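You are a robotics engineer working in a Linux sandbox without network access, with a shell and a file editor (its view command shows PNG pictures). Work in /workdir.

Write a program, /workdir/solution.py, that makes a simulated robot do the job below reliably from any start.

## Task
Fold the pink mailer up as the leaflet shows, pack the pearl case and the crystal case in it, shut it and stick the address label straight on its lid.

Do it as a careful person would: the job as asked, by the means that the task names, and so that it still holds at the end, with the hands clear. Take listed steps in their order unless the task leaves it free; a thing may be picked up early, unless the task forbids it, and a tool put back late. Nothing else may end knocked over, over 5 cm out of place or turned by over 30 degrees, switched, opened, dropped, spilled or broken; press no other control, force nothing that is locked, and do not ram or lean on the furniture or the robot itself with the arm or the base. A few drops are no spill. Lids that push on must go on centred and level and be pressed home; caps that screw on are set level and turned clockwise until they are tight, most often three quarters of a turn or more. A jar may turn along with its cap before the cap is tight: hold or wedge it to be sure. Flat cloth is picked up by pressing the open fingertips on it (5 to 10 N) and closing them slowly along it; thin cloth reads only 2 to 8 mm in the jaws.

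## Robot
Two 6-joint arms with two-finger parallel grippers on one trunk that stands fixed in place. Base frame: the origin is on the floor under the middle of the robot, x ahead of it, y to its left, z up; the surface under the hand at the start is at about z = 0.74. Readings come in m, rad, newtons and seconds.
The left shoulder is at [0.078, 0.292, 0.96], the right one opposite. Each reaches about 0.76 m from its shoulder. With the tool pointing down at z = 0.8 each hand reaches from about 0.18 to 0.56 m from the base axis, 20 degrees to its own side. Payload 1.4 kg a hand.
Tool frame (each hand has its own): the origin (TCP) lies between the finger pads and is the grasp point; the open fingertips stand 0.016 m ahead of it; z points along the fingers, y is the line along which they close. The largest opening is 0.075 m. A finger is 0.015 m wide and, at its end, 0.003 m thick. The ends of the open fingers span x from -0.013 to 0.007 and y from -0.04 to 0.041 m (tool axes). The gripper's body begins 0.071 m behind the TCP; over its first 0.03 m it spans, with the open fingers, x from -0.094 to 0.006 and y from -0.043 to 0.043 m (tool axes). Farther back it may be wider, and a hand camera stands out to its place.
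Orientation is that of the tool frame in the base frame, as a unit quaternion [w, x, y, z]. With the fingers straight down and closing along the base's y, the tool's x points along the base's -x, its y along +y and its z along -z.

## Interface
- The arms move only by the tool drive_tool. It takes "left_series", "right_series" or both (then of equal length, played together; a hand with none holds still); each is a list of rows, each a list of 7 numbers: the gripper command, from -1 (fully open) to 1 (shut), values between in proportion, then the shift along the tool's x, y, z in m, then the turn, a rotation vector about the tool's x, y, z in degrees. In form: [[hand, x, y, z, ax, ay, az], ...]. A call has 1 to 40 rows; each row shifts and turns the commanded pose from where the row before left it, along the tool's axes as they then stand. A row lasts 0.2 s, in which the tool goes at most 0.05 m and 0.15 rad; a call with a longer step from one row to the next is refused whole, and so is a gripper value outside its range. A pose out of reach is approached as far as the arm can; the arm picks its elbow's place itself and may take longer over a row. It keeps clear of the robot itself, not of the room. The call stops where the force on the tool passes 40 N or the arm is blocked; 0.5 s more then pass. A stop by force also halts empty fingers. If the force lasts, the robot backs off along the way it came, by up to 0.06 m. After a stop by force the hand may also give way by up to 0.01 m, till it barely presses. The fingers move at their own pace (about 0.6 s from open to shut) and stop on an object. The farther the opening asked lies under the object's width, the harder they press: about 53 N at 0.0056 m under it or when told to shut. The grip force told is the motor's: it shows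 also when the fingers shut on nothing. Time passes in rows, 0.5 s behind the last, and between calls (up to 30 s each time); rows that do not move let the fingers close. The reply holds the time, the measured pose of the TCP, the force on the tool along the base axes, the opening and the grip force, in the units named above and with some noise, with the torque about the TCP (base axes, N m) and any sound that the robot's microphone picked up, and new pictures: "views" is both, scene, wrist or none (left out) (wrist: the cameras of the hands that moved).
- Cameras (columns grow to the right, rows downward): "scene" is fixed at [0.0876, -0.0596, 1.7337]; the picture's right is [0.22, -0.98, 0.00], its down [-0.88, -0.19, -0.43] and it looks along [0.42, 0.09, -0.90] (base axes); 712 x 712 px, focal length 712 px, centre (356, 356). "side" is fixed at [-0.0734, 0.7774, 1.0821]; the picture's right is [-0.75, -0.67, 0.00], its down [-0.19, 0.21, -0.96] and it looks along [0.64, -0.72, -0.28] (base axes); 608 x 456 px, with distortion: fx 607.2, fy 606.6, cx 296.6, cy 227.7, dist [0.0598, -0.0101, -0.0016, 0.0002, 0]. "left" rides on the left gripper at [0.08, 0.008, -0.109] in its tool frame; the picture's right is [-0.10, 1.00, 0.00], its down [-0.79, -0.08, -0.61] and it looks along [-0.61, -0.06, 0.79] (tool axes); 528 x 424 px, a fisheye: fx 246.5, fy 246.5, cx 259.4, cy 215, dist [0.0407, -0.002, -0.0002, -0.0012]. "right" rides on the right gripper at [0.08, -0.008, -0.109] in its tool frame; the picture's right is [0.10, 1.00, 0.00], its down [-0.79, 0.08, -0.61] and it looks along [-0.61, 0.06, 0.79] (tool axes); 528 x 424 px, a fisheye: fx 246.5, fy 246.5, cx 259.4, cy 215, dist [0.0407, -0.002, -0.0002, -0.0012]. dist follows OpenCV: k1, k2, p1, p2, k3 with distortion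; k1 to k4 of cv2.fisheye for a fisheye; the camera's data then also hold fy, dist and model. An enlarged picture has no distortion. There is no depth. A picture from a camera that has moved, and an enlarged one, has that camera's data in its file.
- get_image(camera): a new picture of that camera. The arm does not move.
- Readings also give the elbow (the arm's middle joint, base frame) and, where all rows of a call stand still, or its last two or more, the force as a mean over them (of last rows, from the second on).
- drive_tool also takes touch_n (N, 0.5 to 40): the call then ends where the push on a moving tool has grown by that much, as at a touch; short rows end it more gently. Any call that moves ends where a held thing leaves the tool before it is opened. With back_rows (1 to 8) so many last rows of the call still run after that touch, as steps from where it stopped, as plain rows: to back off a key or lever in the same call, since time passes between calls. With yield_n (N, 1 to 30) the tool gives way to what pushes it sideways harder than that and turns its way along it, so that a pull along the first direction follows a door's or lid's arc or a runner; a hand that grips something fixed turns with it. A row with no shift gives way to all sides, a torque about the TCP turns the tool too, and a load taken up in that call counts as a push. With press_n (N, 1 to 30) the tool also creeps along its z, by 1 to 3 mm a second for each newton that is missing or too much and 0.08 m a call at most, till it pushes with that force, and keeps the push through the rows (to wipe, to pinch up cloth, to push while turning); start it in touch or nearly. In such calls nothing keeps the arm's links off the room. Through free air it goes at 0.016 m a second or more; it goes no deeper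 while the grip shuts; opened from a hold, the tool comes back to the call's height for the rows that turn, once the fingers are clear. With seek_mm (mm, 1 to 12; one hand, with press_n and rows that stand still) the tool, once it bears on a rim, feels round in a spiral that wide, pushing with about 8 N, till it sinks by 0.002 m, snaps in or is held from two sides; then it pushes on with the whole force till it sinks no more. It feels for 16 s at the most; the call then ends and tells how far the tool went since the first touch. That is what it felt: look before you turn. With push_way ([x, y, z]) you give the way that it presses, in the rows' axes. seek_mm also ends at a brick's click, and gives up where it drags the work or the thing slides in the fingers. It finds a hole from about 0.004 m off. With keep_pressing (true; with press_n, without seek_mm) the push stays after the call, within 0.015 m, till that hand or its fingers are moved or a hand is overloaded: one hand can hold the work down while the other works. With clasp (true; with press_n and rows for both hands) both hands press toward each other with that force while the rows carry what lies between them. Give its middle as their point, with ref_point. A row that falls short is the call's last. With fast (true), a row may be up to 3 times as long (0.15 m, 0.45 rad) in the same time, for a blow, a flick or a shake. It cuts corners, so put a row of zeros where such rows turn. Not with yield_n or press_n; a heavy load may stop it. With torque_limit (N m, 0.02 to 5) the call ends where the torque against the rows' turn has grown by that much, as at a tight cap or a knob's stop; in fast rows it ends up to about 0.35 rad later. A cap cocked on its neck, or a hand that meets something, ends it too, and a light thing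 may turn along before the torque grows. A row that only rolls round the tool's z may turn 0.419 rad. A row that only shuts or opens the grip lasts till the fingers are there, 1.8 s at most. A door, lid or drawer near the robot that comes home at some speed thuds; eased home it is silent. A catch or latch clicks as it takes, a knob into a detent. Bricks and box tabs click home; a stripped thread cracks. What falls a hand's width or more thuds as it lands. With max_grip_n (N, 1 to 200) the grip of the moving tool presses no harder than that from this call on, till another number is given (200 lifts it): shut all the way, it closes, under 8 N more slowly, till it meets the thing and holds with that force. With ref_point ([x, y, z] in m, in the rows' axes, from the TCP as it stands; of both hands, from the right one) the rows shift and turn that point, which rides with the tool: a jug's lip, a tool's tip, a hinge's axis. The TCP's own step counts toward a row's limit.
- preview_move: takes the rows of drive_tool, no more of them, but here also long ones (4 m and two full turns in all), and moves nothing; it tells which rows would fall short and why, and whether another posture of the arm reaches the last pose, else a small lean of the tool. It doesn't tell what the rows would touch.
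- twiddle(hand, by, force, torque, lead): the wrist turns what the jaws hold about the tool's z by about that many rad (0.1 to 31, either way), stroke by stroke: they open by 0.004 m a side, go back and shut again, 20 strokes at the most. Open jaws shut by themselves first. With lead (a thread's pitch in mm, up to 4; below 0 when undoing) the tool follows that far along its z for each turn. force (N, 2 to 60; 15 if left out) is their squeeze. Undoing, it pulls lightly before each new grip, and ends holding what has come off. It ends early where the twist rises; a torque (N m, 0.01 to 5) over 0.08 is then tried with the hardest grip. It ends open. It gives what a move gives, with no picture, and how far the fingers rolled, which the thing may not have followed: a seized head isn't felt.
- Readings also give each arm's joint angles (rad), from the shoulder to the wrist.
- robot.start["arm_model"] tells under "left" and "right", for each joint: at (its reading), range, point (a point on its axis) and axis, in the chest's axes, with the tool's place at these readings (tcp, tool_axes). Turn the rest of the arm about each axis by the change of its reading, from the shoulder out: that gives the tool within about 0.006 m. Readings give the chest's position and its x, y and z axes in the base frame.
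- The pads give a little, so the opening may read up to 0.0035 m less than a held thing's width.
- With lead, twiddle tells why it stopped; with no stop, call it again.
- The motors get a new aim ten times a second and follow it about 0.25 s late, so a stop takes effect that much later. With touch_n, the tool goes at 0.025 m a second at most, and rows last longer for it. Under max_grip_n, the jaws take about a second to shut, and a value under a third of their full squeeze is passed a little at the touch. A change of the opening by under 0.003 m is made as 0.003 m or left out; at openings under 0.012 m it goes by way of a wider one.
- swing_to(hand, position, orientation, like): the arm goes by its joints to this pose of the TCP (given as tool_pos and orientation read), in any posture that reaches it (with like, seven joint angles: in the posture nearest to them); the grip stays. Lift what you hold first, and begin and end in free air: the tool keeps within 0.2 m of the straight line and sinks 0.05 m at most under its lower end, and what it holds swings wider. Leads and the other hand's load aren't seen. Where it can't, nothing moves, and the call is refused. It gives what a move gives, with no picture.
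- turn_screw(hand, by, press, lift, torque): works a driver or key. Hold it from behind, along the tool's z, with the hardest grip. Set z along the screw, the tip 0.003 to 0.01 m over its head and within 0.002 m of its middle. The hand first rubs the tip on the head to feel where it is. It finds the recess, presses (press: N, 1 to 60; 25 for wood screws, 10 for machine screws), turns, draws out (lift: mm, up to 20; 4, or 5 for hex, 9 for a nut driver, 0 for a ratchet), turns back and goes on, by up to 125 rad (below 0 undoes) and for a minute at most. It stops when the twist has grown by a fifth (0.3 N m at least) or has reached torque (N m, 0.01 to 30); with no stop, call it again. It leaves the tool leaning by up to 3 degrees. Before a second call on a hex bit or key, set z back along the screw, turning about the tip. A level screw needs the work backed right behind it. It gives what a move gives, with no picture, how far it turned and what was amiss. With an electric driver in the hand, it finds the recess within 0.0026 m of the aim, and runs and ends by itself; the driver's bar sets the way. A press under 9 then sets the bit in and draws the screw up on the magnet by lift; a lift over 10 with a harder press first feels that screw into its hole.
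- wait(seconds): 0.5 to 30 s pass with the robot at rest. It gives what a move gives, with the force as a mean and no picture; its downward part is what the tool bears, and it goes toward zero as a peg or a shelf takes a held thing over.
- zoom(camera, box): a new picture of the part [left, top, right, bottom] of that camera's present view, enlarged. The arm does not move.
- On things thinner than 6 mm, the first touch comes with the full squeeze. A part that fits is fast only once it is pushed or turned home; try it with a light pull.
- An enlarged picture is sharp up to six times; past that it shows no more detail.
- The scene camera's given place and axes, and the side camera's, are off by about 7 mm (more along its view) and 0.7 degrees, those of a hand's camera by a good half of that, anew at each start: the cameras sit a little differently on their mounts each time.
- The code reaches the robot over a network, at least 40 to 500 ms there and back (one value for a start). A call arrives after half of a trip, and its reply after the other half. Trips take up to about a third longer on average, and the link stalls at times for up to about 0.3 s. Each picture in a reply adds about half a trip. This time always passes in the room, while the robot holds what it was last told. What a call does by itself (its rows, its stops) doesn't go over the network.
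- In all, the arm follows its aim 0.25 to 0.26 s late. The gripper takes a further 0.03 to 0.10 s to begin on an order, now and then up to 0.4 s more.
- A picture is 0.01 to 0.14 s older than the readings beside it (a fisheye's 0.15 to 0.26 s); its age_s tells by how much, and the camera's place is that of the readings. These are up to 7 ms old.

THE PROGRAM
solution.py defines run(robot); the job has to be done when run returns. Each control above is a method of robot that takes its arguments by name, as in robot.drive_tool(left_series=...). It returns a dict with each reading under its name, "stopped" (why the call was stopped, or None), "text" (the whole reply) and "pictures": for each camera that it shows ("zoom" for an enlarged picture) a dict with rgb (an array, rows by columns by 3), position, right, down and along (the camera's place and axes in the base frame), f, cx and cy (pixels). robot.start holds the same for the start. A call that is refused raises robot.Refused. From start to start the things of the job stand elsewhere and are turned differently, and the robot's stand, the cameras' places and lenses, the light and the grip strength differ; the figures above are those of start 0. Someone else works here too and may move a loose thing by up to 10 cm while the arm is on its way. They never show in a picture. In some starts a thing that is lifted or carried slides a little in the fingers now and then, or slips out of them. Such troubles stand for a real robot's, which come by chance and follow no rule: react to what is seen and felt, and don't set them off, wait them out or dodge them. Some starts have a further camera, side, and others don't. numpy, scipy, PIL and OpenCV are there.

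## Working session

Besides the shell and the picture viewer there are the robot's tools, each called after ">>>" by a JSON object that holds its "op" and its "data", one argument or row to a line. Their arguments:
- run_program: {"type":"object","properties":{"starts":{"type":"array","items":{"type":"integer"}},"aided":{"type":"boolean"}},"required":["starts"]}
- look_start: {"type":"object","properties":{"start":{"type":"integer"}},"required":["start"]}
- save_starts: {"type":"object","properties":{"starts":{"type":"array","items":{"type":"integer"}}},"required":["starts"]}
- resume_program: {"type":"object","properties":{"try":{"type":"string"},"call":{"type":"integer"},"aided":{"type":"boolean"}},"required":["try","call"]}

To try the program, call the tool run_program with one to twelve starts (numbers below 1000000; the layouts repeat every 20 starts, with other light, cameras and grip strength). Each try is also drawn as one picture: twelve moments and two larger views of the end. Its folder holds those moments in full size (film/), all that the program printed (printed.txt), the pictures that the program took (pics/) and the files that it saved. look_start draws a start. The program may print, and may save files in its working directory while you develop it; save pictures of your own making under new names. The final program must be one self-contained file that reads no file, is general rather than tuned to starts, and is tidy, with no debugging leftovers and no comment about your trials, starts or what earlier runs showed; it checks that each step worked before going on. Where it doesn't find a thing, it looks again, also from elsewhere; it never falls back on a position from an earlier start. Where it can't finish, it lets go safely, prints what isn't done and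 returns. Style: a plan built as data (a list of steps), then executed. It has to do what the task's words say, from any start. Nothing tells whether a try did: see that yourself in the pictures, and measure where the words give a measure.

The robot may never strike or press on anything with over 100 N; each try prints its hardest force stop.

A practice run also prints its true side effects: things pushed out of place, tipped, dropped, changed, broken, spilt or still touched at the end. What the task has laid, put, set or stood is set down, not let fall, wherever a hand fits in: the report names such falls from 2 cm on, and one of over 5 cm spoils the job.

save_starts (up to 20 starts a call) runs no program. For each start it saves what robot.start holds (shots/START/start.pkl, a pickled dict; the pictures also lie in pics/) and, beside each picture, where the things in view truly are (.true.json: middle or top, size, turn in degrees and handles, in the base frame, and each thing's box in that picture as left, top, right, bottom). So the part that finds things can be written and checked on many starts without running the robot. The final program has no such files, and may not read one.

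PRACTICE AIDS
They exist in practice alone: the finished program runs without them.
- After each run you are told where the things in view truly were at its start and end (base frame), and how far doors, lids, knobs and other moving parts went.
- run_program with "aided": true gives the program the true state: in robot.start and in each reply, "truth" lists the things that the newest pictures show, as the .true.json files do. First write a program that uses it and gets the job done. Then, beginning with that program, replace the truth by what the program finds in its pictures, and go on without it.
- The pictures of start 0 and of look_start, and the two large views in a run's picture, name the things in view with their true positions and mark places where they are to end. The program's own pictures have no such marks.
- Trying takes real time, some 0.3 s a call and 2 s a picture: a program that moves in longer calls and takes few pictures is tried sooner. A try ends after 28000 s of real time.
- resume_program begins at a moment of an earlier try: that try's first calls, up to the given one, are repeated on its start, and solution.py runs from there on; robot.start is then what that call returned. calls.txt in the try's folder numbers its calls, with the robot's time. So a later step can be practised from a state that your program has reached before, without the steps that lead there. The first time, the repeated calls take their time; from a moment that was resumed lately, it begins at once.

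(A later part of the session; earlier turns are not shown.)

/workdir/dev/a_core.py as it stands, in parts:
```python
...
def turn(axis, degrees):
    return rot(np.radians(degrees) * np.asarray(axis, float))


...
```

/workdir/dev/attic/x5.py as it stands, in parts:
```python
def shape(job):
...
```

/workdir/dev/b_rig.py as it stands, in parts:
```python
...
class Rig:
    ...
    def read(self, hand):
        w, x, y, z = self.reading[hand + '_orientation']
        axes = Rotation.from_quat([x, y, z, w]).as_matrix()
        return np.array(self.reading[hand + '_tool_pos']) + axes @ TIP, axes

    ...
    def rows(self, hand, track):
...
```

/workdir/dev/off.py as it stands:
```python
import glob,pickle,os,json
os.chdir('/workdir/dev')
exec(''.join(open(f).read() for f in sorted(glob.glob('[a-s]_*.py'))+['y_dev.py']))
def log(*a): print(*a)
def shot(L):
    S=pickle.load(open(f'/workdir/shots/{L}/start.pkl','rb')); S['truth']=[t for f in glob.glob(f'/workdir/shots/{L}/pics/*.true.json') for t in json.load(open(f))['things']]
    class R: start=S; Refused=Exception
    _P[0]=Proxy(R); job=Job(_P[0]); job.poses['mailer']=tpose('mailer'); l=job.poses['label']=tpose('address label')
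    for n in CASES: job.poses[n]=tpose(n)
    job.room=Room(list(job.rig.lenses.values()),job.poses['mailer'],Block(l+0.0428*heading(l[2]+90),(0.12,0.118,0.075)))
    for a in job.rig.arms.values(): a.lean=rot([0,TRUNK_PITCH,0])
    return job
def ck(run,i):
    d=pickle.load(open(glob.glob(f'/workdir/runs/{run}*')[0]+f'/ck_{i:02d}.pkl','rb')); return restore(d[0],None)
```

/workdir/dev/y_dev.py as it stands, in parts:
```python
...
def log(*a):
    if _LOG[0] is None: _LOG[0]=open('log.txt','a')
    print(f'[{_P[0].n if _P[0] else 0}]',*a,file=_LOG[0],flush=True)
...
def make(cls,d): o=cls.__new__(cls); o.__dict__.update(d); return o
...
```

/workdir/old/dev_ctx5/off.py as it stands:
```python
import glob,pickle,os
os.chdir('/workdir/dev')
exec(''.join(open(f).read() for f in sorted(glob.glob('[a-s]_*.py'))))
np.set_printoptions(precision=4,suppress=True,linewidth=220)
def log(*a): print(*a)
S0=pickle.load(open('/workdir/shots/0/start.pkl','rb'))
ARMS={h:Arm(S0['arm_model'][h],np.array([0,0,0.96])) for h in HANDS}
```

>>> {"op": "run_program", "data": {
  "starts": [15,3],
  "aided": true
}}

```text
start 15: the program ran to its end; ended at 853 s after 404 calls; force stops 0; side effects: parcel right back ear is still touched; picture: runs/062_start15/film.png
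truly, at the start (base frame, m): pink mailer middle [0.354, 0.019, 0.741], turned -81.0 degrees; pearl case middle [0.572, 0.284, 0.748], turned 77.0 degrees; pink mailer inside top [0.358, 0.019, 0.742], turned -81.0 degrees; crystal case middle [0.456, 0.288, 0.748], turned 117.0 degrees; address label middle [0.562, -0.215, 0.815], turned -54.0 degrees; pink mailer right front ear middle [0.294, -0.104, 0.741], turned to -0.0 degrees (shut 90.0, open 0.0); pink mailer right outer wall middle [0.372, -0.1, 0.741], turned to -0.0 degrees (shut 90.0, open 0.0); pink mailer right wall top middle [0.377, -0.129, 0.741], turned to 0.0 degrees (shut 90.0, open 0.0); pink mailer right inner wall middle [0.382, -0.158, 0.741], turned to 0.0 degrees (shut 90.0, open 0.0); pink mailer front wall middle [0.276, 0.006, 0.741], turned to 0.0 degrees (shut 90.0, open 0.0); pink mailer right back ear middle [0.448, -0.08, 0.741], turned to 0.0 degrees (shut 90.0, open 0.0); pink mailer back wall middle [0.433, 0.031, 0.741], turned to -0.0 degrees (shut 90.0, open 0.0); pink mailer left inner wall middle [0.327, 0.196, 0.741], turned to 0.0 degrees (shut 90.0, open 0.0); pink mailer left wall top middle [0.331, 0.166, 0.741], turned to 0.0 degrees (shut 90.0, open 0.0); pink mailer left outer wall middle [0.336, 0.137, 0.741], turned to -0.0 degrees (shut 90.0, open 0.0); pink mailer right lid wing middle [0.527, -0.058, 0.741], turned to 0.0 degrees (shut 90.0, open 0.0)
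truly, at the end (base frame, m): pink mailer middle [0.344, -0.028, 0.741], turned -61.0 degrees; pearl case middle [0.572, 0.284, 0.748], turned 77.0 degrees; pink mailer inside top [0.348, -0.026, 0.743], turned -61.0 degrees; crystal case middle [0.456, 0.288, 0.748], turned 117.0 degrees; address label middle [0.562, -0.215, 0.815], turned -54.0 degrees; pink mailer right back ear middle [0.433, -0.081, 0.776], turned to 88.7 degrees (shut 90.0, open 0.0); pink mailer right outer wall middle [0.401, -0.133, 0.742], turned to 0.5 degrees (shut 90.0, open 0.0); pink mailer right front ear middle [0.355, -0.12, 0.771], turned to 96.0 degrees (shut 90.0, open 0.0); pink mailer right wall top middle [0.416, -0.159, 0.742], turned to 0.0 degrees (shut 90.0, open 0.0); pink mailer right inner wall middle [0.429, -0.184, 0.751], turned to 19.2 degrees (shut 90.0, open 0.0); pink mailer back wall middle [0.406, 0.006, 0.762], turned to 48.5 degrees (shut 90.0, open 0.0); pink mailer right lid wing middle [0.501, -0.059, 0.821], turned to -0.1 degrees (shut 90.0, open 0.0); pink mailer front wall middle [0.294, -0.055, 0.768], turned to 79.4 degrees (shut 90.0, open 0.0); pink mailer lid middle [0.452, 0.031, 0.82], turned to -0.1 degrees (shut 90.0, open 0.0); pink mailer left back ear middle [0.347, 0.076, 0.776], turned to 89.5 degrees (shut 90.0, open 0.0); pink mailer left front ear middle [0.27, 0.035, 0.771], turned to 86.6 degrees (shut 90.0, open 0.0)
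truly, parts that move: pink mailer right front ear turns from 90 (shut) to 0 (open) degrees: -0 at the start, -4.7 to 165.2 on the way, 96 at the end; pink mailer right outer wall turns from 90 (shut) to 0 (open) degrees: -0 at the start, -0.2 to 1.3 on the way, 0.5 at the end; pink mailer right wall top turns from 90 (shut) to 0 (open) degrees: 0 at the start, -2.1 to 0.7 on the way, 0 at the end; pink mailer right inner wall turns from 90 (shut) to 0 (open) degrees: 0 at the start, 0 to 52.3 on the way, 19.2 at the end; pink mailer front wall turns from 90 (shut) to 0 (open) degrees: 0 at the start, 0 to 138.2 on the way, 79.4 at the end; pink mailer right back ear turns from 90 (shut) to 0 (open) degrees: 0 at the start, 0 to 158.7 on the way, 88.7 at the end; pink mailer back wall turns from 90 (shut) to 0 (open) degrees: -0 at the start, -0.3 to 90.8 on the way, 48.5 at the end; pink mailer left inner wall turns from 90 (shut) to 0 (open) degrees: 0 at the start, 0 to 128.7 on the way, 69.9 at the end

start 3: the program ran to its end; ended at 403 s after 211 calls; force stops 0; side effects: none; picture: runs/062_start3/film.png
truly, at the start (base frame, m): pink mailer middle [0.367, 0.02, 0.741], turned 134.0 degrees; pearl case middle [0.463, 0.297, 0.748], turned 81.0 degrees; pink mailer inside top [0.364, 0.017, 0.742], turned 134.0 degrees; crystal case middle [0.331, 0.356, 0.748], turned 149.0 degrees; address label middle [0.522, -0.228, 0.815], turned -98.0 degrees; pink mailer back wall middle [0.31, -0.036, 0.741], turned to -0.0 degrees (shut 90.0, open 0.0); pink mailer right front ear middle [0.345, 0.154, 0.741], turned to -0.0 degrees (shut 90.0, open 0.0); pink mailer lid middle [0.254, -0.09, 0.741], turned to -0.0 degrees (shut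 90.0, open 0.0); pink mailer left lid wing middle [0.324, -0.164, 0.741], turned to 0.0 degrees (shut 90.0, open 0.0); pink mailer left back ear middle [0.389, -0.115, 0.741], turned to 0.0 degrees (shut 90.0, open 0.0); pink mailer right wall top middle [0.263, 0.127, 0.741], turned to 0.0 degrees (shut 90.0, open 0.0); pink mailer right inner wall middle [0.242, 0.148, 0.741], turned to 0.0 degrees (shut 90.0, open 0.0); pink mailer right outer wall middle [0.284, 0.106, 0.741], turned to -0.0 degrees (shut 90.0, open 0.0); pink mailer tuck flap middle [0.2, -0.142, 0.741], turned to -0.0 degrees (shut 90.0, open 0.0); pink mailer left outer wall middle [0.45, -0.066, 0.741], turned to -0.0 degrees (shut 90.0, open 0.0); pink mailer right lid wing middle [0.182, -0.018, 0.741], turned to 0.0 degrees (shut 90.0, open 0.0)
truly, at the end (base frame, m): pink mailer middle [0.298, -0.029, 0.741], turned -94.0 degrees; pearl case middle [0.463, 0.297, 0.748], turned 81.0 degrees; pink mailer inside top [0.302, -0.03, 0.743], turned -94.0 degrees; crystal case middle [0.331, 0.356, 0.748], turned 149.0 degrees; address label middle [0.522, -0.228, 0.815], turned -98.0 degrees; pink mailer right inner wall middle [0.286, -0.206, 0.75], turned to 20.5 degrees (shut 90.0, open 0.0); pink mailer left inner wall middle [0.31, 0.149, 0.741], turned to 0.4 degrees (shut 90.0, open 0.0); pink mailer right wall top middle [0.288, -0.178, 0.741], turned to -1.1 degrees (shut 90.0, open 0.0); pink mailer left wall top middle [0.308, 0.12, 0.741], turned to -0.3 degrees (shut 90.0, open 0.0); pink mailer right outer wall middle [0.29, -0.149, 0.741], turned to 0.1 degrees (shut 90.0, open 0.0); pink mailer right back ear middle [0.368, -0.146, 0.742], turned to 0.7 degrees (shut 90.0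, open 0.0); pink mailer left outer wall middle [0.306, 0.09, 0.741], turned to 0.1 degrees (shut 90.0, open 0.0); pink mailer left back ear middle [0.384, 0.077, 0.741], turned to 0.0 degrees (shut 90.0, open 0.0); pink mailer right lid wing middle [0.45, -0.142, 0.741], turned to 0.7 degrees (shut 90.0, open 0.0); pink mailer right front ear middle [0.213, -0.136, 0.742], turned to 0.4 degrees (shut 90.0, open 0.0); pink mailer left front ear middle [0.228, 0.088, 0.742], turned to 0.8 degrees (shut 90.0, open 0.0)
truly, parts that move: pink mailer back wall turns from 90 (shut) to 0 (open) degrees: -0 at the start, -0.1 to 0.1 on the way, -0 at the end; pink mailer right front ear turns from 90 (shut) to 0 (open) degrees: -0 at the start, -0 to 0.5 on the way, 0.4 at the end; pink mailer lid turns from 90 (shut) to 0 (open) degrees: -0 at the start, -0 to 0.1 on the way, -0 at the end; pink mailer left lid wing turns from 90 (shut) to 0 (open) degrees: 0 at the start, 0 to 1.1 on the way, 1 at the end; pink mailer left back ear turns from 90 (shut) to 0 (open) degrees: 0 at the start, -0.2 to 1 on the way, 0 at the end; pink mailer right wall top turns from 90 (shut) to 0 (open) degrees: 0 at the start, -1.5 to 0.7 on the way, -1.1 at the end; pink mailer right inner wall turns from 90 (shut) to 0 (open) degrees: 0 at the start, -0.1 to 52 on the way, 20.5 at the end; pink mailer right outer wall turns from 90 (shut) to 0 (open) degrees: -0 at the start, -0.3 to 0.2 on the way, 0.1 at the end
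```

```bash
cd /workdir/dev; cat > sm <<'E'
#!/bin/bash
# sm RUN : short log (no per-move lines), one line per step
d=$(ls -d /workdir/runs/$1* | head -1); grep -v '^\[[0-9]*\]     \. \|calibration\|camera s' $d/log.txt | sed 's/array//g; s/ cpu [0-9]*//; s/^\[[0-9]*\]  \+/ | /; s/  */ /g; s/\[ /[/g; s/ \]/]/g; s/, (\[[^]]*\]))/)/g; s/=== step//; s/ rating / r/' | tr -d '\n' | sed 's/\(\[[0-9]\+\] \)/\n\1/g' | cut -c1-${W:-700}; echo
E
chmod +x sm; ./sm 062_start15 | tail -n +6; ./sm 062_start3;  W=190 ./lg 062_start15 | sed -n '/step 13/,$p' | cut -c1-170 | head -20
```

```text
[109]  4 lift the left back ear | room [0.317 -0.033 -90.] -> [0.3 0. -90.] r14 | drag mailer 6 of 6 [('left', ([0.31, 0.06, 0.74])), ('right', ([0.48, -0.12, 0.74]))] | look [0.298 0.003 -90.] off -2,3,0  | look [0.297 -0.001 -90.] off -1,-4,0 lbe=11 
[136]  5 fold the left back ear | room [0.297 -0.001 -90.] -> [0.32 0. -90.] r14 | drag mailer 4 of 4 [('left', ([0.29, 0.13, 0.74])), ('right', ([0.44, -0.07, 0.74]))] | look [0.33 0.001 -90.] off 10,1,0  | look [0.33 0.001 -90.] off 0,0,0 lbe=95 
[161]  6 lift the right back ear | room [0.33 0.001 -90.] -> [0.3 0. -90.] r14 | drag mailer 5 of 5 [('left', ([0.35, 0.13, 0.74])), ('right', ([0.47, -0.09, 0.74]))] | look [0.289 -0.001 -90.] off -11,-1,0  | look [0.288 0.006 -90.] off -1,7,0 rbe=6  | look [0.288 0.006 -90.] off 0,0,0 rbe=19 
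[203]  7 fold the right back ear | room [0.288 0.006 -90.] -> [0.32 0. -90.] r14 | drag mailer 5 of 5 [('left', ([0.31, 0.14, 0.74])), ('right', ([0.4 , -0.08, 0.74]))] | look [0.331 -0.002 -90.] off 11,-2,0  | look [0.331 -0.002 -90.] off 0,0,0 rbe=94 
[228]  8 lift the front wall | look [0.333 -0.002 -91.] off 2,0,-1 f=9 unseen ['front']
[245]  9 raise the front wall | room [0.333 -0.002 -91.] -> [0.38 0. -90.] r14 | drag mailer 6 of 6 [('left', ([0.28, 0.13, 0.74])), ('right', ([0.3 , -0.12, 0.74]))] | look [0.394 0.001 -89.] off 14,1,1  | look [0.394 0.001 -89.] off 0,0,0 f=82 
[270]  10 fold the right front ear | look [0.4 0.003 -88.] off 6,2,1 rfe=96 
[287]  11 fold the left front ear | look [0.401 0.004 -88.] off 1,1,0 lfe=103 
[304]  12 lift the back wall | room [0.401 0.004 -88.] -> [0.37 0. -90.] r14 | look [0.376 0.001 -90.] off 6,1,0  | look [0.377 0.001 -90.] off 1,0,0  | look [0.378 0.001 -89.] off 1,0,1 b=30 
[336]  13 lock the left side wall | look [0.373 0.004 -85.] off -5,3,4 b=91 rbe=66  | !! ['stopped in row 3 (left hand): the held thing left the tool; the commanded pose is now the measured one'] | look [0.376 0.005 -87.] off 3,1,-2 b=89 li=70 lo=51 lt=38 unseen ['back'] | look [0.376 0.005 -87.] off 0,0,0  | look [0.344 -0.028 -61.] off -32,-33,26 b=48 rbe=89 
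[404] Traceback line 324, in play < line 353, in travel < line 1321, in swing < line 1303, in perform < line 1564, in bend < line 1675, in run <run_path>.Trouble: a pose lies out of the left arm's reach


[0]  0 measure the arms against the mailer
[52]  1 look round
[59]  2 loosen the left inner wall | room [0.374 0.032 136.886] -> [0.35 0.02 -90.] r14 | drag mailer 15 of 29 [('left', ([0.39, 0.07, 0.74])), ('right', ([0.32, -0.04, 0.74]))] | look [0.339 0.023 169.] off -13,-27,-34  | room [0.339 0.023 169.] -> [0.34 0.02 -90.] r14 | drag mailer 13 of 23 [('left', ([0.38, 0.07, 0.74])), ('right', ([0.3 , -0.06, 0.74]))] | look [0.317 0.041 -160.] off -12,8,-24  | look [0.303 0.038 -160.] off -14,-3,0 li=19 unseen ['left inner']
[98]  3 loosen the right inner wall | room [0.303 0.038 -160.] -> [0.31 -0.04 -90.] r14 | drag mailer 17 of 17 [('left', ([0.4 , 0.05, 0.74])), ('right', ([0.32, -0.05, 0.74]))] | look [0.283 -0.03 -105.] off -27,10,-15  | room [0.283 -0.03 -105.] -> [0.31 -0.04 -90.] r14 | drag mailer 6 of 6 [('left', ([0.32, 0.15, 0.74])), ('right', ([0.34, -0.09, 0.74]))] | look [0.307 -0.039 -90.] off -3,1,0  | look [0.307 -0.039 -90.] off 0,0,0 ri=20 
[136]  4 lift the left back ear | room [0.307 -0.039 -90.] -> [0.31 0. -90.] r14 | drag mailer 6 of 6 [('left', ([0.3 , 0.11, 0.74])), ('right', ([0.42, -0.1 , 0.74]))] | look [0.311 0.014 -90.] off 1,14,0  | look [0.308 0.001 -91.] off -3,-13,-1  | look [0.305 -0.006 -92.] off -3,-7,-1  | look [0.301 -0.016 -92.] off -4,-10,0  | look [0.298 -0.029 -94.] off -3,-13,-2 
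[211] Traceback line 1566, in bend < line 1675, in run <run_path>.Trouble: the card does not stay at the wanted angle

[336] === step 13 lock the left side wall cpu 31
[341]     . r L -45,-58,24 e -2,-0,-1 F -0.8,-0.9,6.5 g2 | R 89,61,31 e -1,1,1 F 0.1,-1.4,0.0 g26  | box 0,0,1 0 t0 b=30 f=79 lfe=103 rbe=90 rfe=96 ri=19
[342]     . r L -45,-58,24 e -2,-0,-1 F -0.3,0.9,4.8 g2 | R 88,59,30 e -1,-1,0 F -1.0,1.9,0.3 g2  | box 0,0,1 -1 t0 b=30 f=79 lfe=103 rbe=89 rfe=96 ri=19
[343]     . r L -45,-58,24 e -2,0,-1 F -0.4,0.2,4.6 g2 | R 88,30,20 e -2,-1,-1 F 1.2,-2.5,10.0 g2  | box -1,1,1 0 t0 b=91 f=78 lbe=95 lfe=103 rbe=91 rfe=96 ri=19
[344]     . r L -45,-58,24 e -2,0,-1 F 0.5,-0.8,3.7 g2 | R 88,30,19 e -2,-1,-2 F -1.8,-0.5,10.8 g2  | box -1,1,1 0 t0 b=91 f=78 lbe=95 lfe=103 rbe=91 rfe=96 ri=19
[345]     . l L -44,-69,94 e -2,-1,0 F 1.5,1.3,-0.1 g24 | R 87,30,19 e -2,-1,-2 F -0.4,-0.2,10.0 g2 apart 21 | box -1,0,1 0 t0 b=91 f=78 lbe=95 lfe=103 rbe=91 rfe=96 ri=1
[347]     . r R 94,33,19 e -5,-0,-2 F -1.3,-0.7,6.7 g2  | box -3,-5,3 4 t1 b=91 f=79 lbe=95 rbe=66 rfe=74 ri=19
[350]   look [  0.373   0.004 -85.   ] off -5,3,4 b=91 rbe=66 
[352]     . l R 100,31,19 e -4,-0,-2 F -0.7,-0.6,6.2 g2 | L -211,0,7 e -1,0,-0 F -0.2,-0.6,1.5 g0  | box 0,1,3 -1 t1 b=91 f=79 li=22 rbe=66 rfe=74 ri=19
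[353]     . l R 100,31,19 e -4,0,-2 F -0.9,0.3,7.7 g2 | L -95,1,59 e -1,1,0 F -2.1,-0.8,1.9 g53  | box 0,1,3 -1 t1 b=91 f=79 lbe=95 lfe=103 li=42 lo=91 lt=9 rbe=66 rfe=74
[354]     . l R 100,31,19 e -4,-0,-2 F -0.9,-1.3,8.2 g2 | L -80,3,51 e 1,3,4 F -1.6,-0.2,1.9 g44  | box 0,1,2 -1 t0 lbe=95 lfe=103 li=62 lo=91 lt=23 rbe=65 rfe=73 ri=19
[355]     . l R 102,32,19 e -3,1,-2 F 1.1,-1.8,9.3 g2 | L -78,6,35 e 1,6,5 F -1.0,0.3,0.9 g34  | box 2,2,1 -1 t0 lbe=96 lfe=98 li=108 lo=91 lt=21 rbe=65 rfe=72 ri=19
[356]     . l R 102,32,19 e -2,1,-2 F -0.1,-1.3,6.9 g2 | L -81,5,30 e 1,5,3 F 0.5,-0.1,1.7 g23  | box 3,2,1 -1 t0 lbe=95 lfe=90 li=129 lo=90 lt=21 rbe=65 rfe=72 ri=19
[357]   !! ['stopped in row 3 (left hand): the held thing left the tool; the commanded pose is now the measured one']
[358]     . l R 104,29,19 e -0,-2,-2 F -1.0,1.2,5.7 g2 | L -82,2,29 e 4,2,2 F 0.5,0.2,0.2 g14  | box 5,-1,1 -1 t0 lbe=92 lfe=90 li=125 lo=90 lt=40 rbe=66 rfe=74 ri=19
[359]     . l R 104,29,19 e 0,-2,-2 F -0.9,0.1,5.8 g2 | L -85,3,28 e 3,3,2 F 2.4,2.6,0.3 g8  | box 5,-1,1 -1 t0 lbe=90 lfe=90 li=126 lo=91 lt=51 rbe=66 rfe=74 ri=19
[361]     . l R 104,28,19 e -0,-3,-2 F -1.5,1.3,5.2 g2 | L -83,-0,42 e 3,-0,-0 F 1.7,-0.0,-1.3 g14  | box 5,-1,2 -1 t1 lbe=90 lfe=89 li=117 lo=90 lt=44 rbe=66 rfe=76 ri=1
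[362]     . l R 104,28,19 e -0,-3,-2 F -1.3,0.1,5.1 g2 | L -83,1,48 e 1,1,-0 F -0.6,-0.1,0.7 g30  | box 5,-1,2 -1 t0 lbe=90 lfe=89 li=112 lo=89 lt=38 rbe=66 rfe=76 ri=19
[363]     . l R 105,28,19 e 0,-3,-2 F -0.6,0.2,6.2 g2 | L -79,0,51 e 2,2,1 F 1.1,1.0,0.5 g49  | box 5,-0,1 -1 t0 lbe=90 lfe=89 li=103 lo=88 lt=39 rbe=65 rfe=76 ri=19
[364]     . l R 105,28,19 e 0,-3,-2 F -0.4,0.1,6.0 g2 | L -78,-2,49 e 1,-0,-2 F 0.2,0.2,2.1 g49  | box 5,-0,1 -1 t0 lbe=90 lfe=89 li=112 lo=89 lt=44 rbe=65 rfe=76 ri=19
```

```bash
cd /workdir/dev; W=260 ./lg 062_start3 | grep "calib\|camera"; W=150 ./lg 062_start3 | sed -n '/step 4/,$p' | grep "\. l" | head -14 | cut -c1-100; W=190 ./lg 062_start15 | sed -n '/step 13/,$p' | sed -n 21,30p | sed 's/R 1.*| L/L/' | cut -c1-170
```

```text
[50] calibration [  0.3741   0.0319 136.8861] [0.6 0.5 2.  2.8 1.3 1.2 0.7 0.3 0.7 1.7 1.6 1.9 0.8 1. ] [6, 5] [array([ 3.1, -1.4, -0.5, -2. , -2. ,  4.1]), array([ 2.9, -0. ,  0.2,  6. , -0.6, -1.3])]
[51] camera side 265 [-0.0321 -0.0048 -0.0041]
[52] camera scene 268 [-0.0206  0.0048 -0.0054]
[152]     . l L -114,72,6 e 0,-0,0 F 0.6,1.5,-0.5 g51  | box 0,0,1 0 t0 
[153]     . l L -107,72,3 e 3,0,1 F -1.9,-1.1,1.8 g51  | box 4,-0,1 0 t0 
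[154]     . l L -109,72,-1 e -2,-0,-2 F 0.9,1.9,18.9 g51  | box 4,-0,1 0 t0 
[155]     . l L -114,71,-1 e -7,-1,-2 F -1.6,1.7,17.3 g31  | box 5,-1,1 0 t0 
[156]     . l L -107,71,8 e -6,-1,-6 F -3.9,-1.4,5.8 g30  | box 6,-1,1 0 t0 
[157]     . l L -110,71,5 e -5,-1,-3 F 0.6,1.8,2.9 g30  | box 6,-1,1 0 t0 
[158]     . l L -113,72,71 e -2,-0,1 F 0.6,0.8,-0.7 g59  | box 13,-3,1 -1 t0 ri=20
[168]     . l L -115,73,6 e -0,1,-0 F 0.1,0.0,0.4 g51  | box 0,0,1 0 t0 
[169]     . l L -113,71,1 e -3,-1,-1 F -2.9,-0.1,7.5 g51  | box 0,0,1 0 t0 
[170]     . l L -116,71,-2 e -4,-1,-3 F 1.7,3.2,21.3 g51  | box 0,0,1 0 t0 
[171]     . l L -120,70,-2 e -7,-2,-3 F 0.1,2.3,20.6 g30  | box 0,-1,1 0 t0 
[172]     . l L -114,70,7 e -7,-2,-7 F -1.4,0.6,7.9 g29  | box 0,-1,1 0 t0 
[173]     . l L -117,70,4 e -7,-2,-4 F 1.2,1.9,9.6 g29  | box 0,-1,1 0 t0 
[174]     . l L -118,72,68 e -2,0,-2 F 1.9,0.5,-1.1 g59  | box 7,-3,1 -1 t0 ri=20
[365]     . l L -79,-3,47 e 2,-0,-2 F 2.1,0.4,5.3 g52  | box 5,-0,1 -1 t0 lbe=90 lfe=89 li=110 lo=89 lt=48 rbe=65 rfe=76 ri=19
[366]     . l L -80,-5,47 e 3,0,-3 F 0.2,-0.9,8.8 g60  | box 5,-0,1 -2 t0 lbe=90 lfe=89 li=106 lo=89 lt=54 rbe=65 rfe=77 ri=19
[367]     . l L -81,-5,46 e 3,1,-3 F 0.4,-0.8,7.3 g60  | box 5,-0,1 -2 t0 lbe=90 lfe=89 li=106 lo=89 lt=62 rbe=65 rfe=77 ri=19
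[368]     . l L -81,-5,46 e 4,1,-3 F 1.5,-0.3,8.3 g60 apart 28 | box 5,-0,1 -2 t0 lbe=90 lfe=90 li=110 lo=90 lt=63 rbe=65 rfe=77 ri=19
[369]     . l L -82,-6,44 e 4,0,-4 F 2.1,-1.2,14.3 g60 apart 28 | box 4,-0,1 -2 t0 lbe=90 lfe=90 li=109 lo=90 lt=66 rbe=65 rfe=77 ri=19
[370]     . l L -82,-6,43 e 3,-0,-5 F 1.7,-1.3,20.5 g60 apart 28 | box 4,-0,1 -2 t0 lbe=90 lfe=90 li=104 lo=90 lt=71 rbe=65 rfe=77 ri=19
[371]     . l L -84,-8,41 e 2,-2,-7 F 3.2,-2.8,25.4 g61 apart 28 | box 4,-0,1 -2 t0 lbe=90 lfe=90 li=103 lo=90 lt=73 rbe=65 rfe=77 ri=19
[372]     . l L -80,-4,48 e 3,1,0 F -0.3,0.5,0.1 g60  | box 2,6,1 -5 t0 lbe=89 lfe=89 li=100 lo=88 lt=56 rbe=62 rfe=77 ri=19
[373]     . l L -78,-4,80 e 0,1,-0 F -0.7,0.1,-0.9 g60  | box 2,7,1 -6 t0 lbe=89 lfe=87 li=73 lo=52 lt=40 rbe=61 rfe=77 ri=19
[376]     . r R 87,30,20 e 0,-1,-1 F -0.3,-1.9,5.1 g2  | box -1,5,1 -3 t0 b=90 f=81 lbe=89 rbe=96 rfe=96 ri=19
```

```bash
cd /workdir/dev
cat > looks.py <<'E'
def load(run):
    d=glob.glob(f'/workdir/runs/{run}*')[0]; f=open(d+'/looks.pkl','rb'); out=[]
    while True:
        try: r=pickle.load(f)
        except EOFError: return out
        r['dir']=d; out.append(r)
def views_of(r):
    vs=[]
    for m in r['views']:
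        v=make(View,m); v.rgb=cv2.imread(glob.glob(f"{r['dir']}/pics/{m['call']:03d}_*.png")[0])[...,::-1].copy(); vs.append(v)
    return vs
def tile(ims,cols,size=None,name='m'):
    if size: ims=[cv2.resize(i,None,fx=size/i.shape[1],fy=size/i.shape[1],interpolation=cv2.INTER_AREA) for i in ims]
    W=max(i.shape[1] for i in ims); rows=[]
    for k in range(0,len(ims),cols):
        r=ims[k:k+cols]; R=np.zeros((max(i.shape[0] for i in r),W*cols,3),np.uint8)
        for j,i in enumerate(r): R[:i.shape[0],j*W:j*W+i.shape[1]]=i
        rows.append(R)
    cv2.imwrite(f'/workdir/view/{name}.png',np.vstack(rows)[...,::-1])
E
cat > /tmp/t.py <<'E'
exec(open('/workdir/dev/off.py').read()); exec(open('looks.py').read())
L=load('062_start15'); print([(i,r['step'],len(r['views'])) for i,r in enumerate(L)])
vs=views_of(L[[i for i,r in enumerate(L) if r['step']==11][0]]); print([(v.name,v.size,v.focal) for v in vs])
tile([v.rgb for v in vs],2,600)
E
python3 /tmp/t.py
```

```text
[(0, 1, 6), (1, 2, 4), (2, 2, 4), (3, 3, 4), (4, 3, 4), (5, 4, 4), (6, 4, 4), (7, 5, 4), (8, 5, 4), (9, 6, 4), (10, 6, 4), (11, 6, 4), (12, 7, 4), (13, 7, 4), (14, 8, 4), (15, 9, 4), (16, 9, 4), (17, 10, 4), (18, 11, 4), (19, 12, 4), (20, 12, 3), (21, 12, 3), (22, 13, 3), (23, 13, 4), (24, 13, 3), (25, 13, 3)]Traceback (most recent call last):
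  File "/tmp/t.py", line 3, in <module>
    vs=views_of(L[[i for i,r in enumerate(L) if r['step']==11][0]]); print([(v.name,v.size,v.focal) for v in vs])
  File "<string>", line 10, in views_of
IndexError: list index out of range
```

View /workdir/view/m.png

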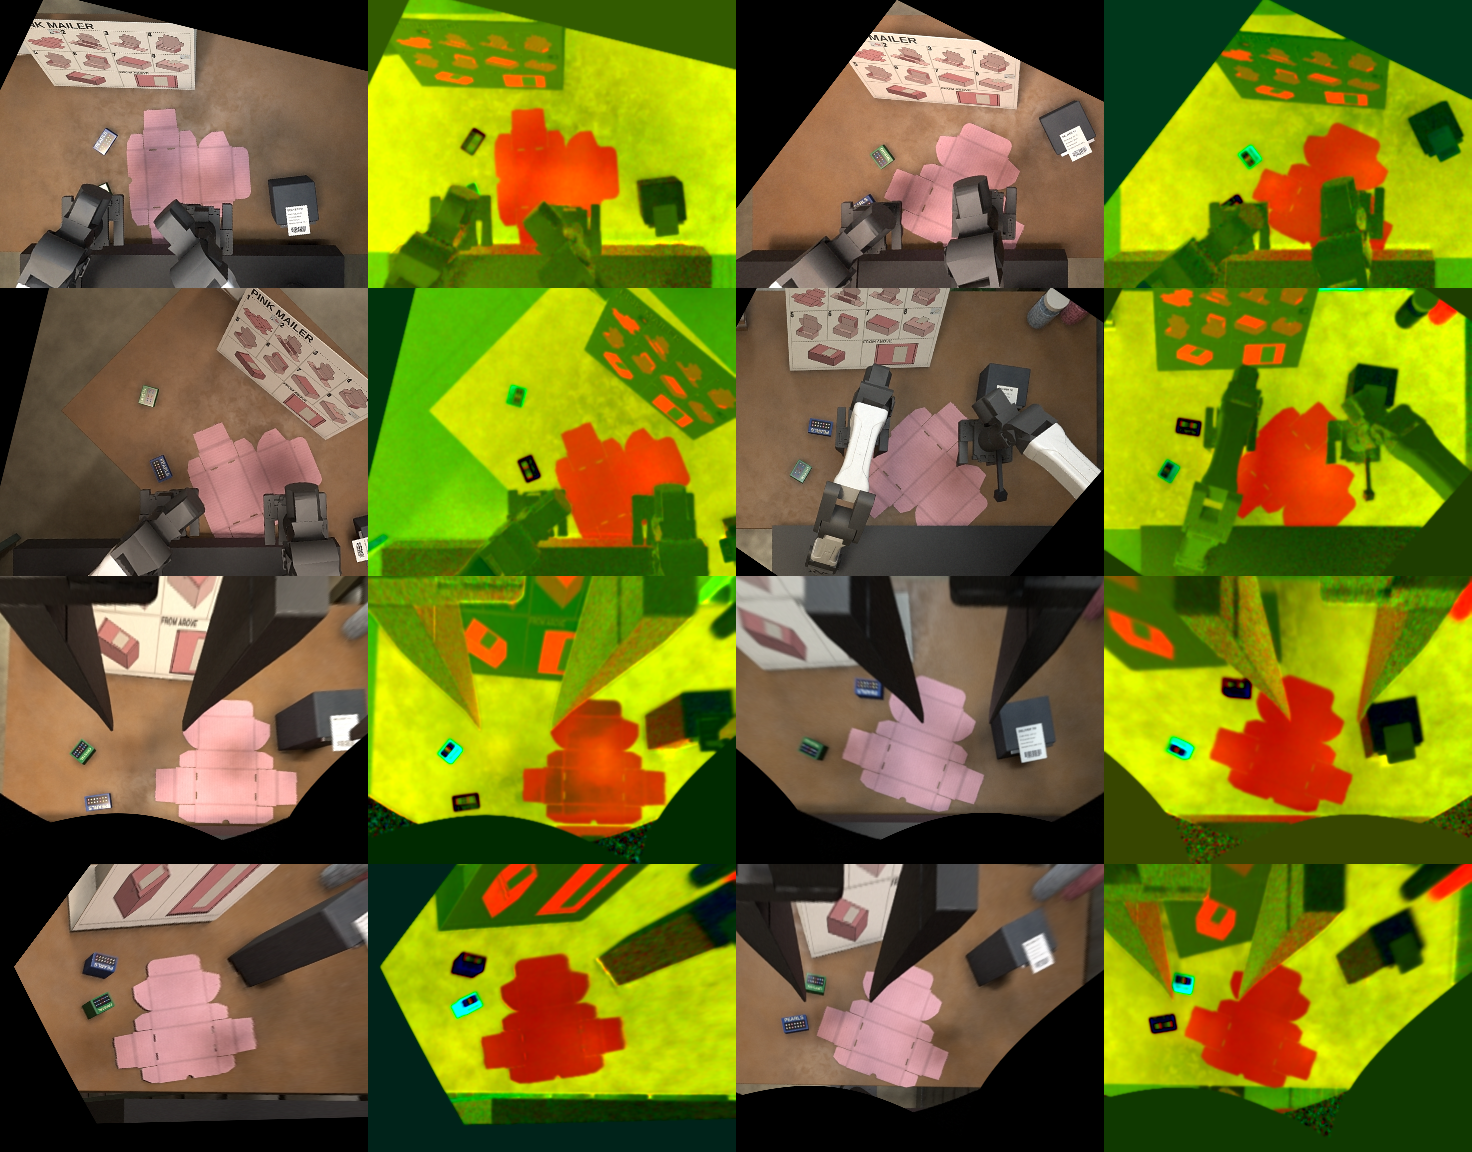

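```bash
cd /workdir/runs/062_start15; ls pics | wc -l; ls pics | tail -8; sed -n '1,3p;330,337p' calls.txt | cut -c1-110; du -sh .
```

```text
276
442_zoom.json
442_zoom.png
453_left.json
453_left.png
454_zoom.json
454_zoom.png
455_zoom.json
455_zoom.png
1 3.8 s drive_tool
2 4.8 s swing_to
3 5.7 s swing_to
330 704.3 s wait
331 707.1 s drive_tool
332 708.9 s drive_tool
333 711.4 s drive_tool
334 711.6 s get_image
335 712.1 s zoom
336 712.6 s zoom
337 715.8 s drive_tool
61M	.
```

```bash
cd /workdir/dev; python3 - <<'E'
s=open('looks.py').read()
s=s.replace("""cv2.imread(glob.glob(f"{r['dir']}/pics/{m['call']:03d}_*.png")[0])""","cv2.imread(picfile(r['dir'],m['call']))")
s+='''_PF={}
def picfile(d,call):
    if d not in _PF:
        calls=[int(l.split()[0]) for l in open(d+'/calls.txt') if l.split()[-1] in('get_image','zoom')]
        fs=sorted((f for f in glob.glob(d+'/pics/*.png') if not os.path.basename(f).startswith('000')),key=lambda f:int(os.path.basename(f).split('_')[0]))
        _PF[d]=dict(zip(calls[::-1],fs[::-1]))
    return _PF[d][call]
'''
open('looks.py','w').write(s)
E
python3 /tmp/t.py | tail -1
```

```text
[('left', array([528, 424]), array([246.5, 246.5])), ('right', array([528, 424]), array([246.5, 246.5])), ('scene', array([712, 712]), array([1672.4, 1672.4])), ('side', array([608, 454]), array([1475.8, 1475.8]))]
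```

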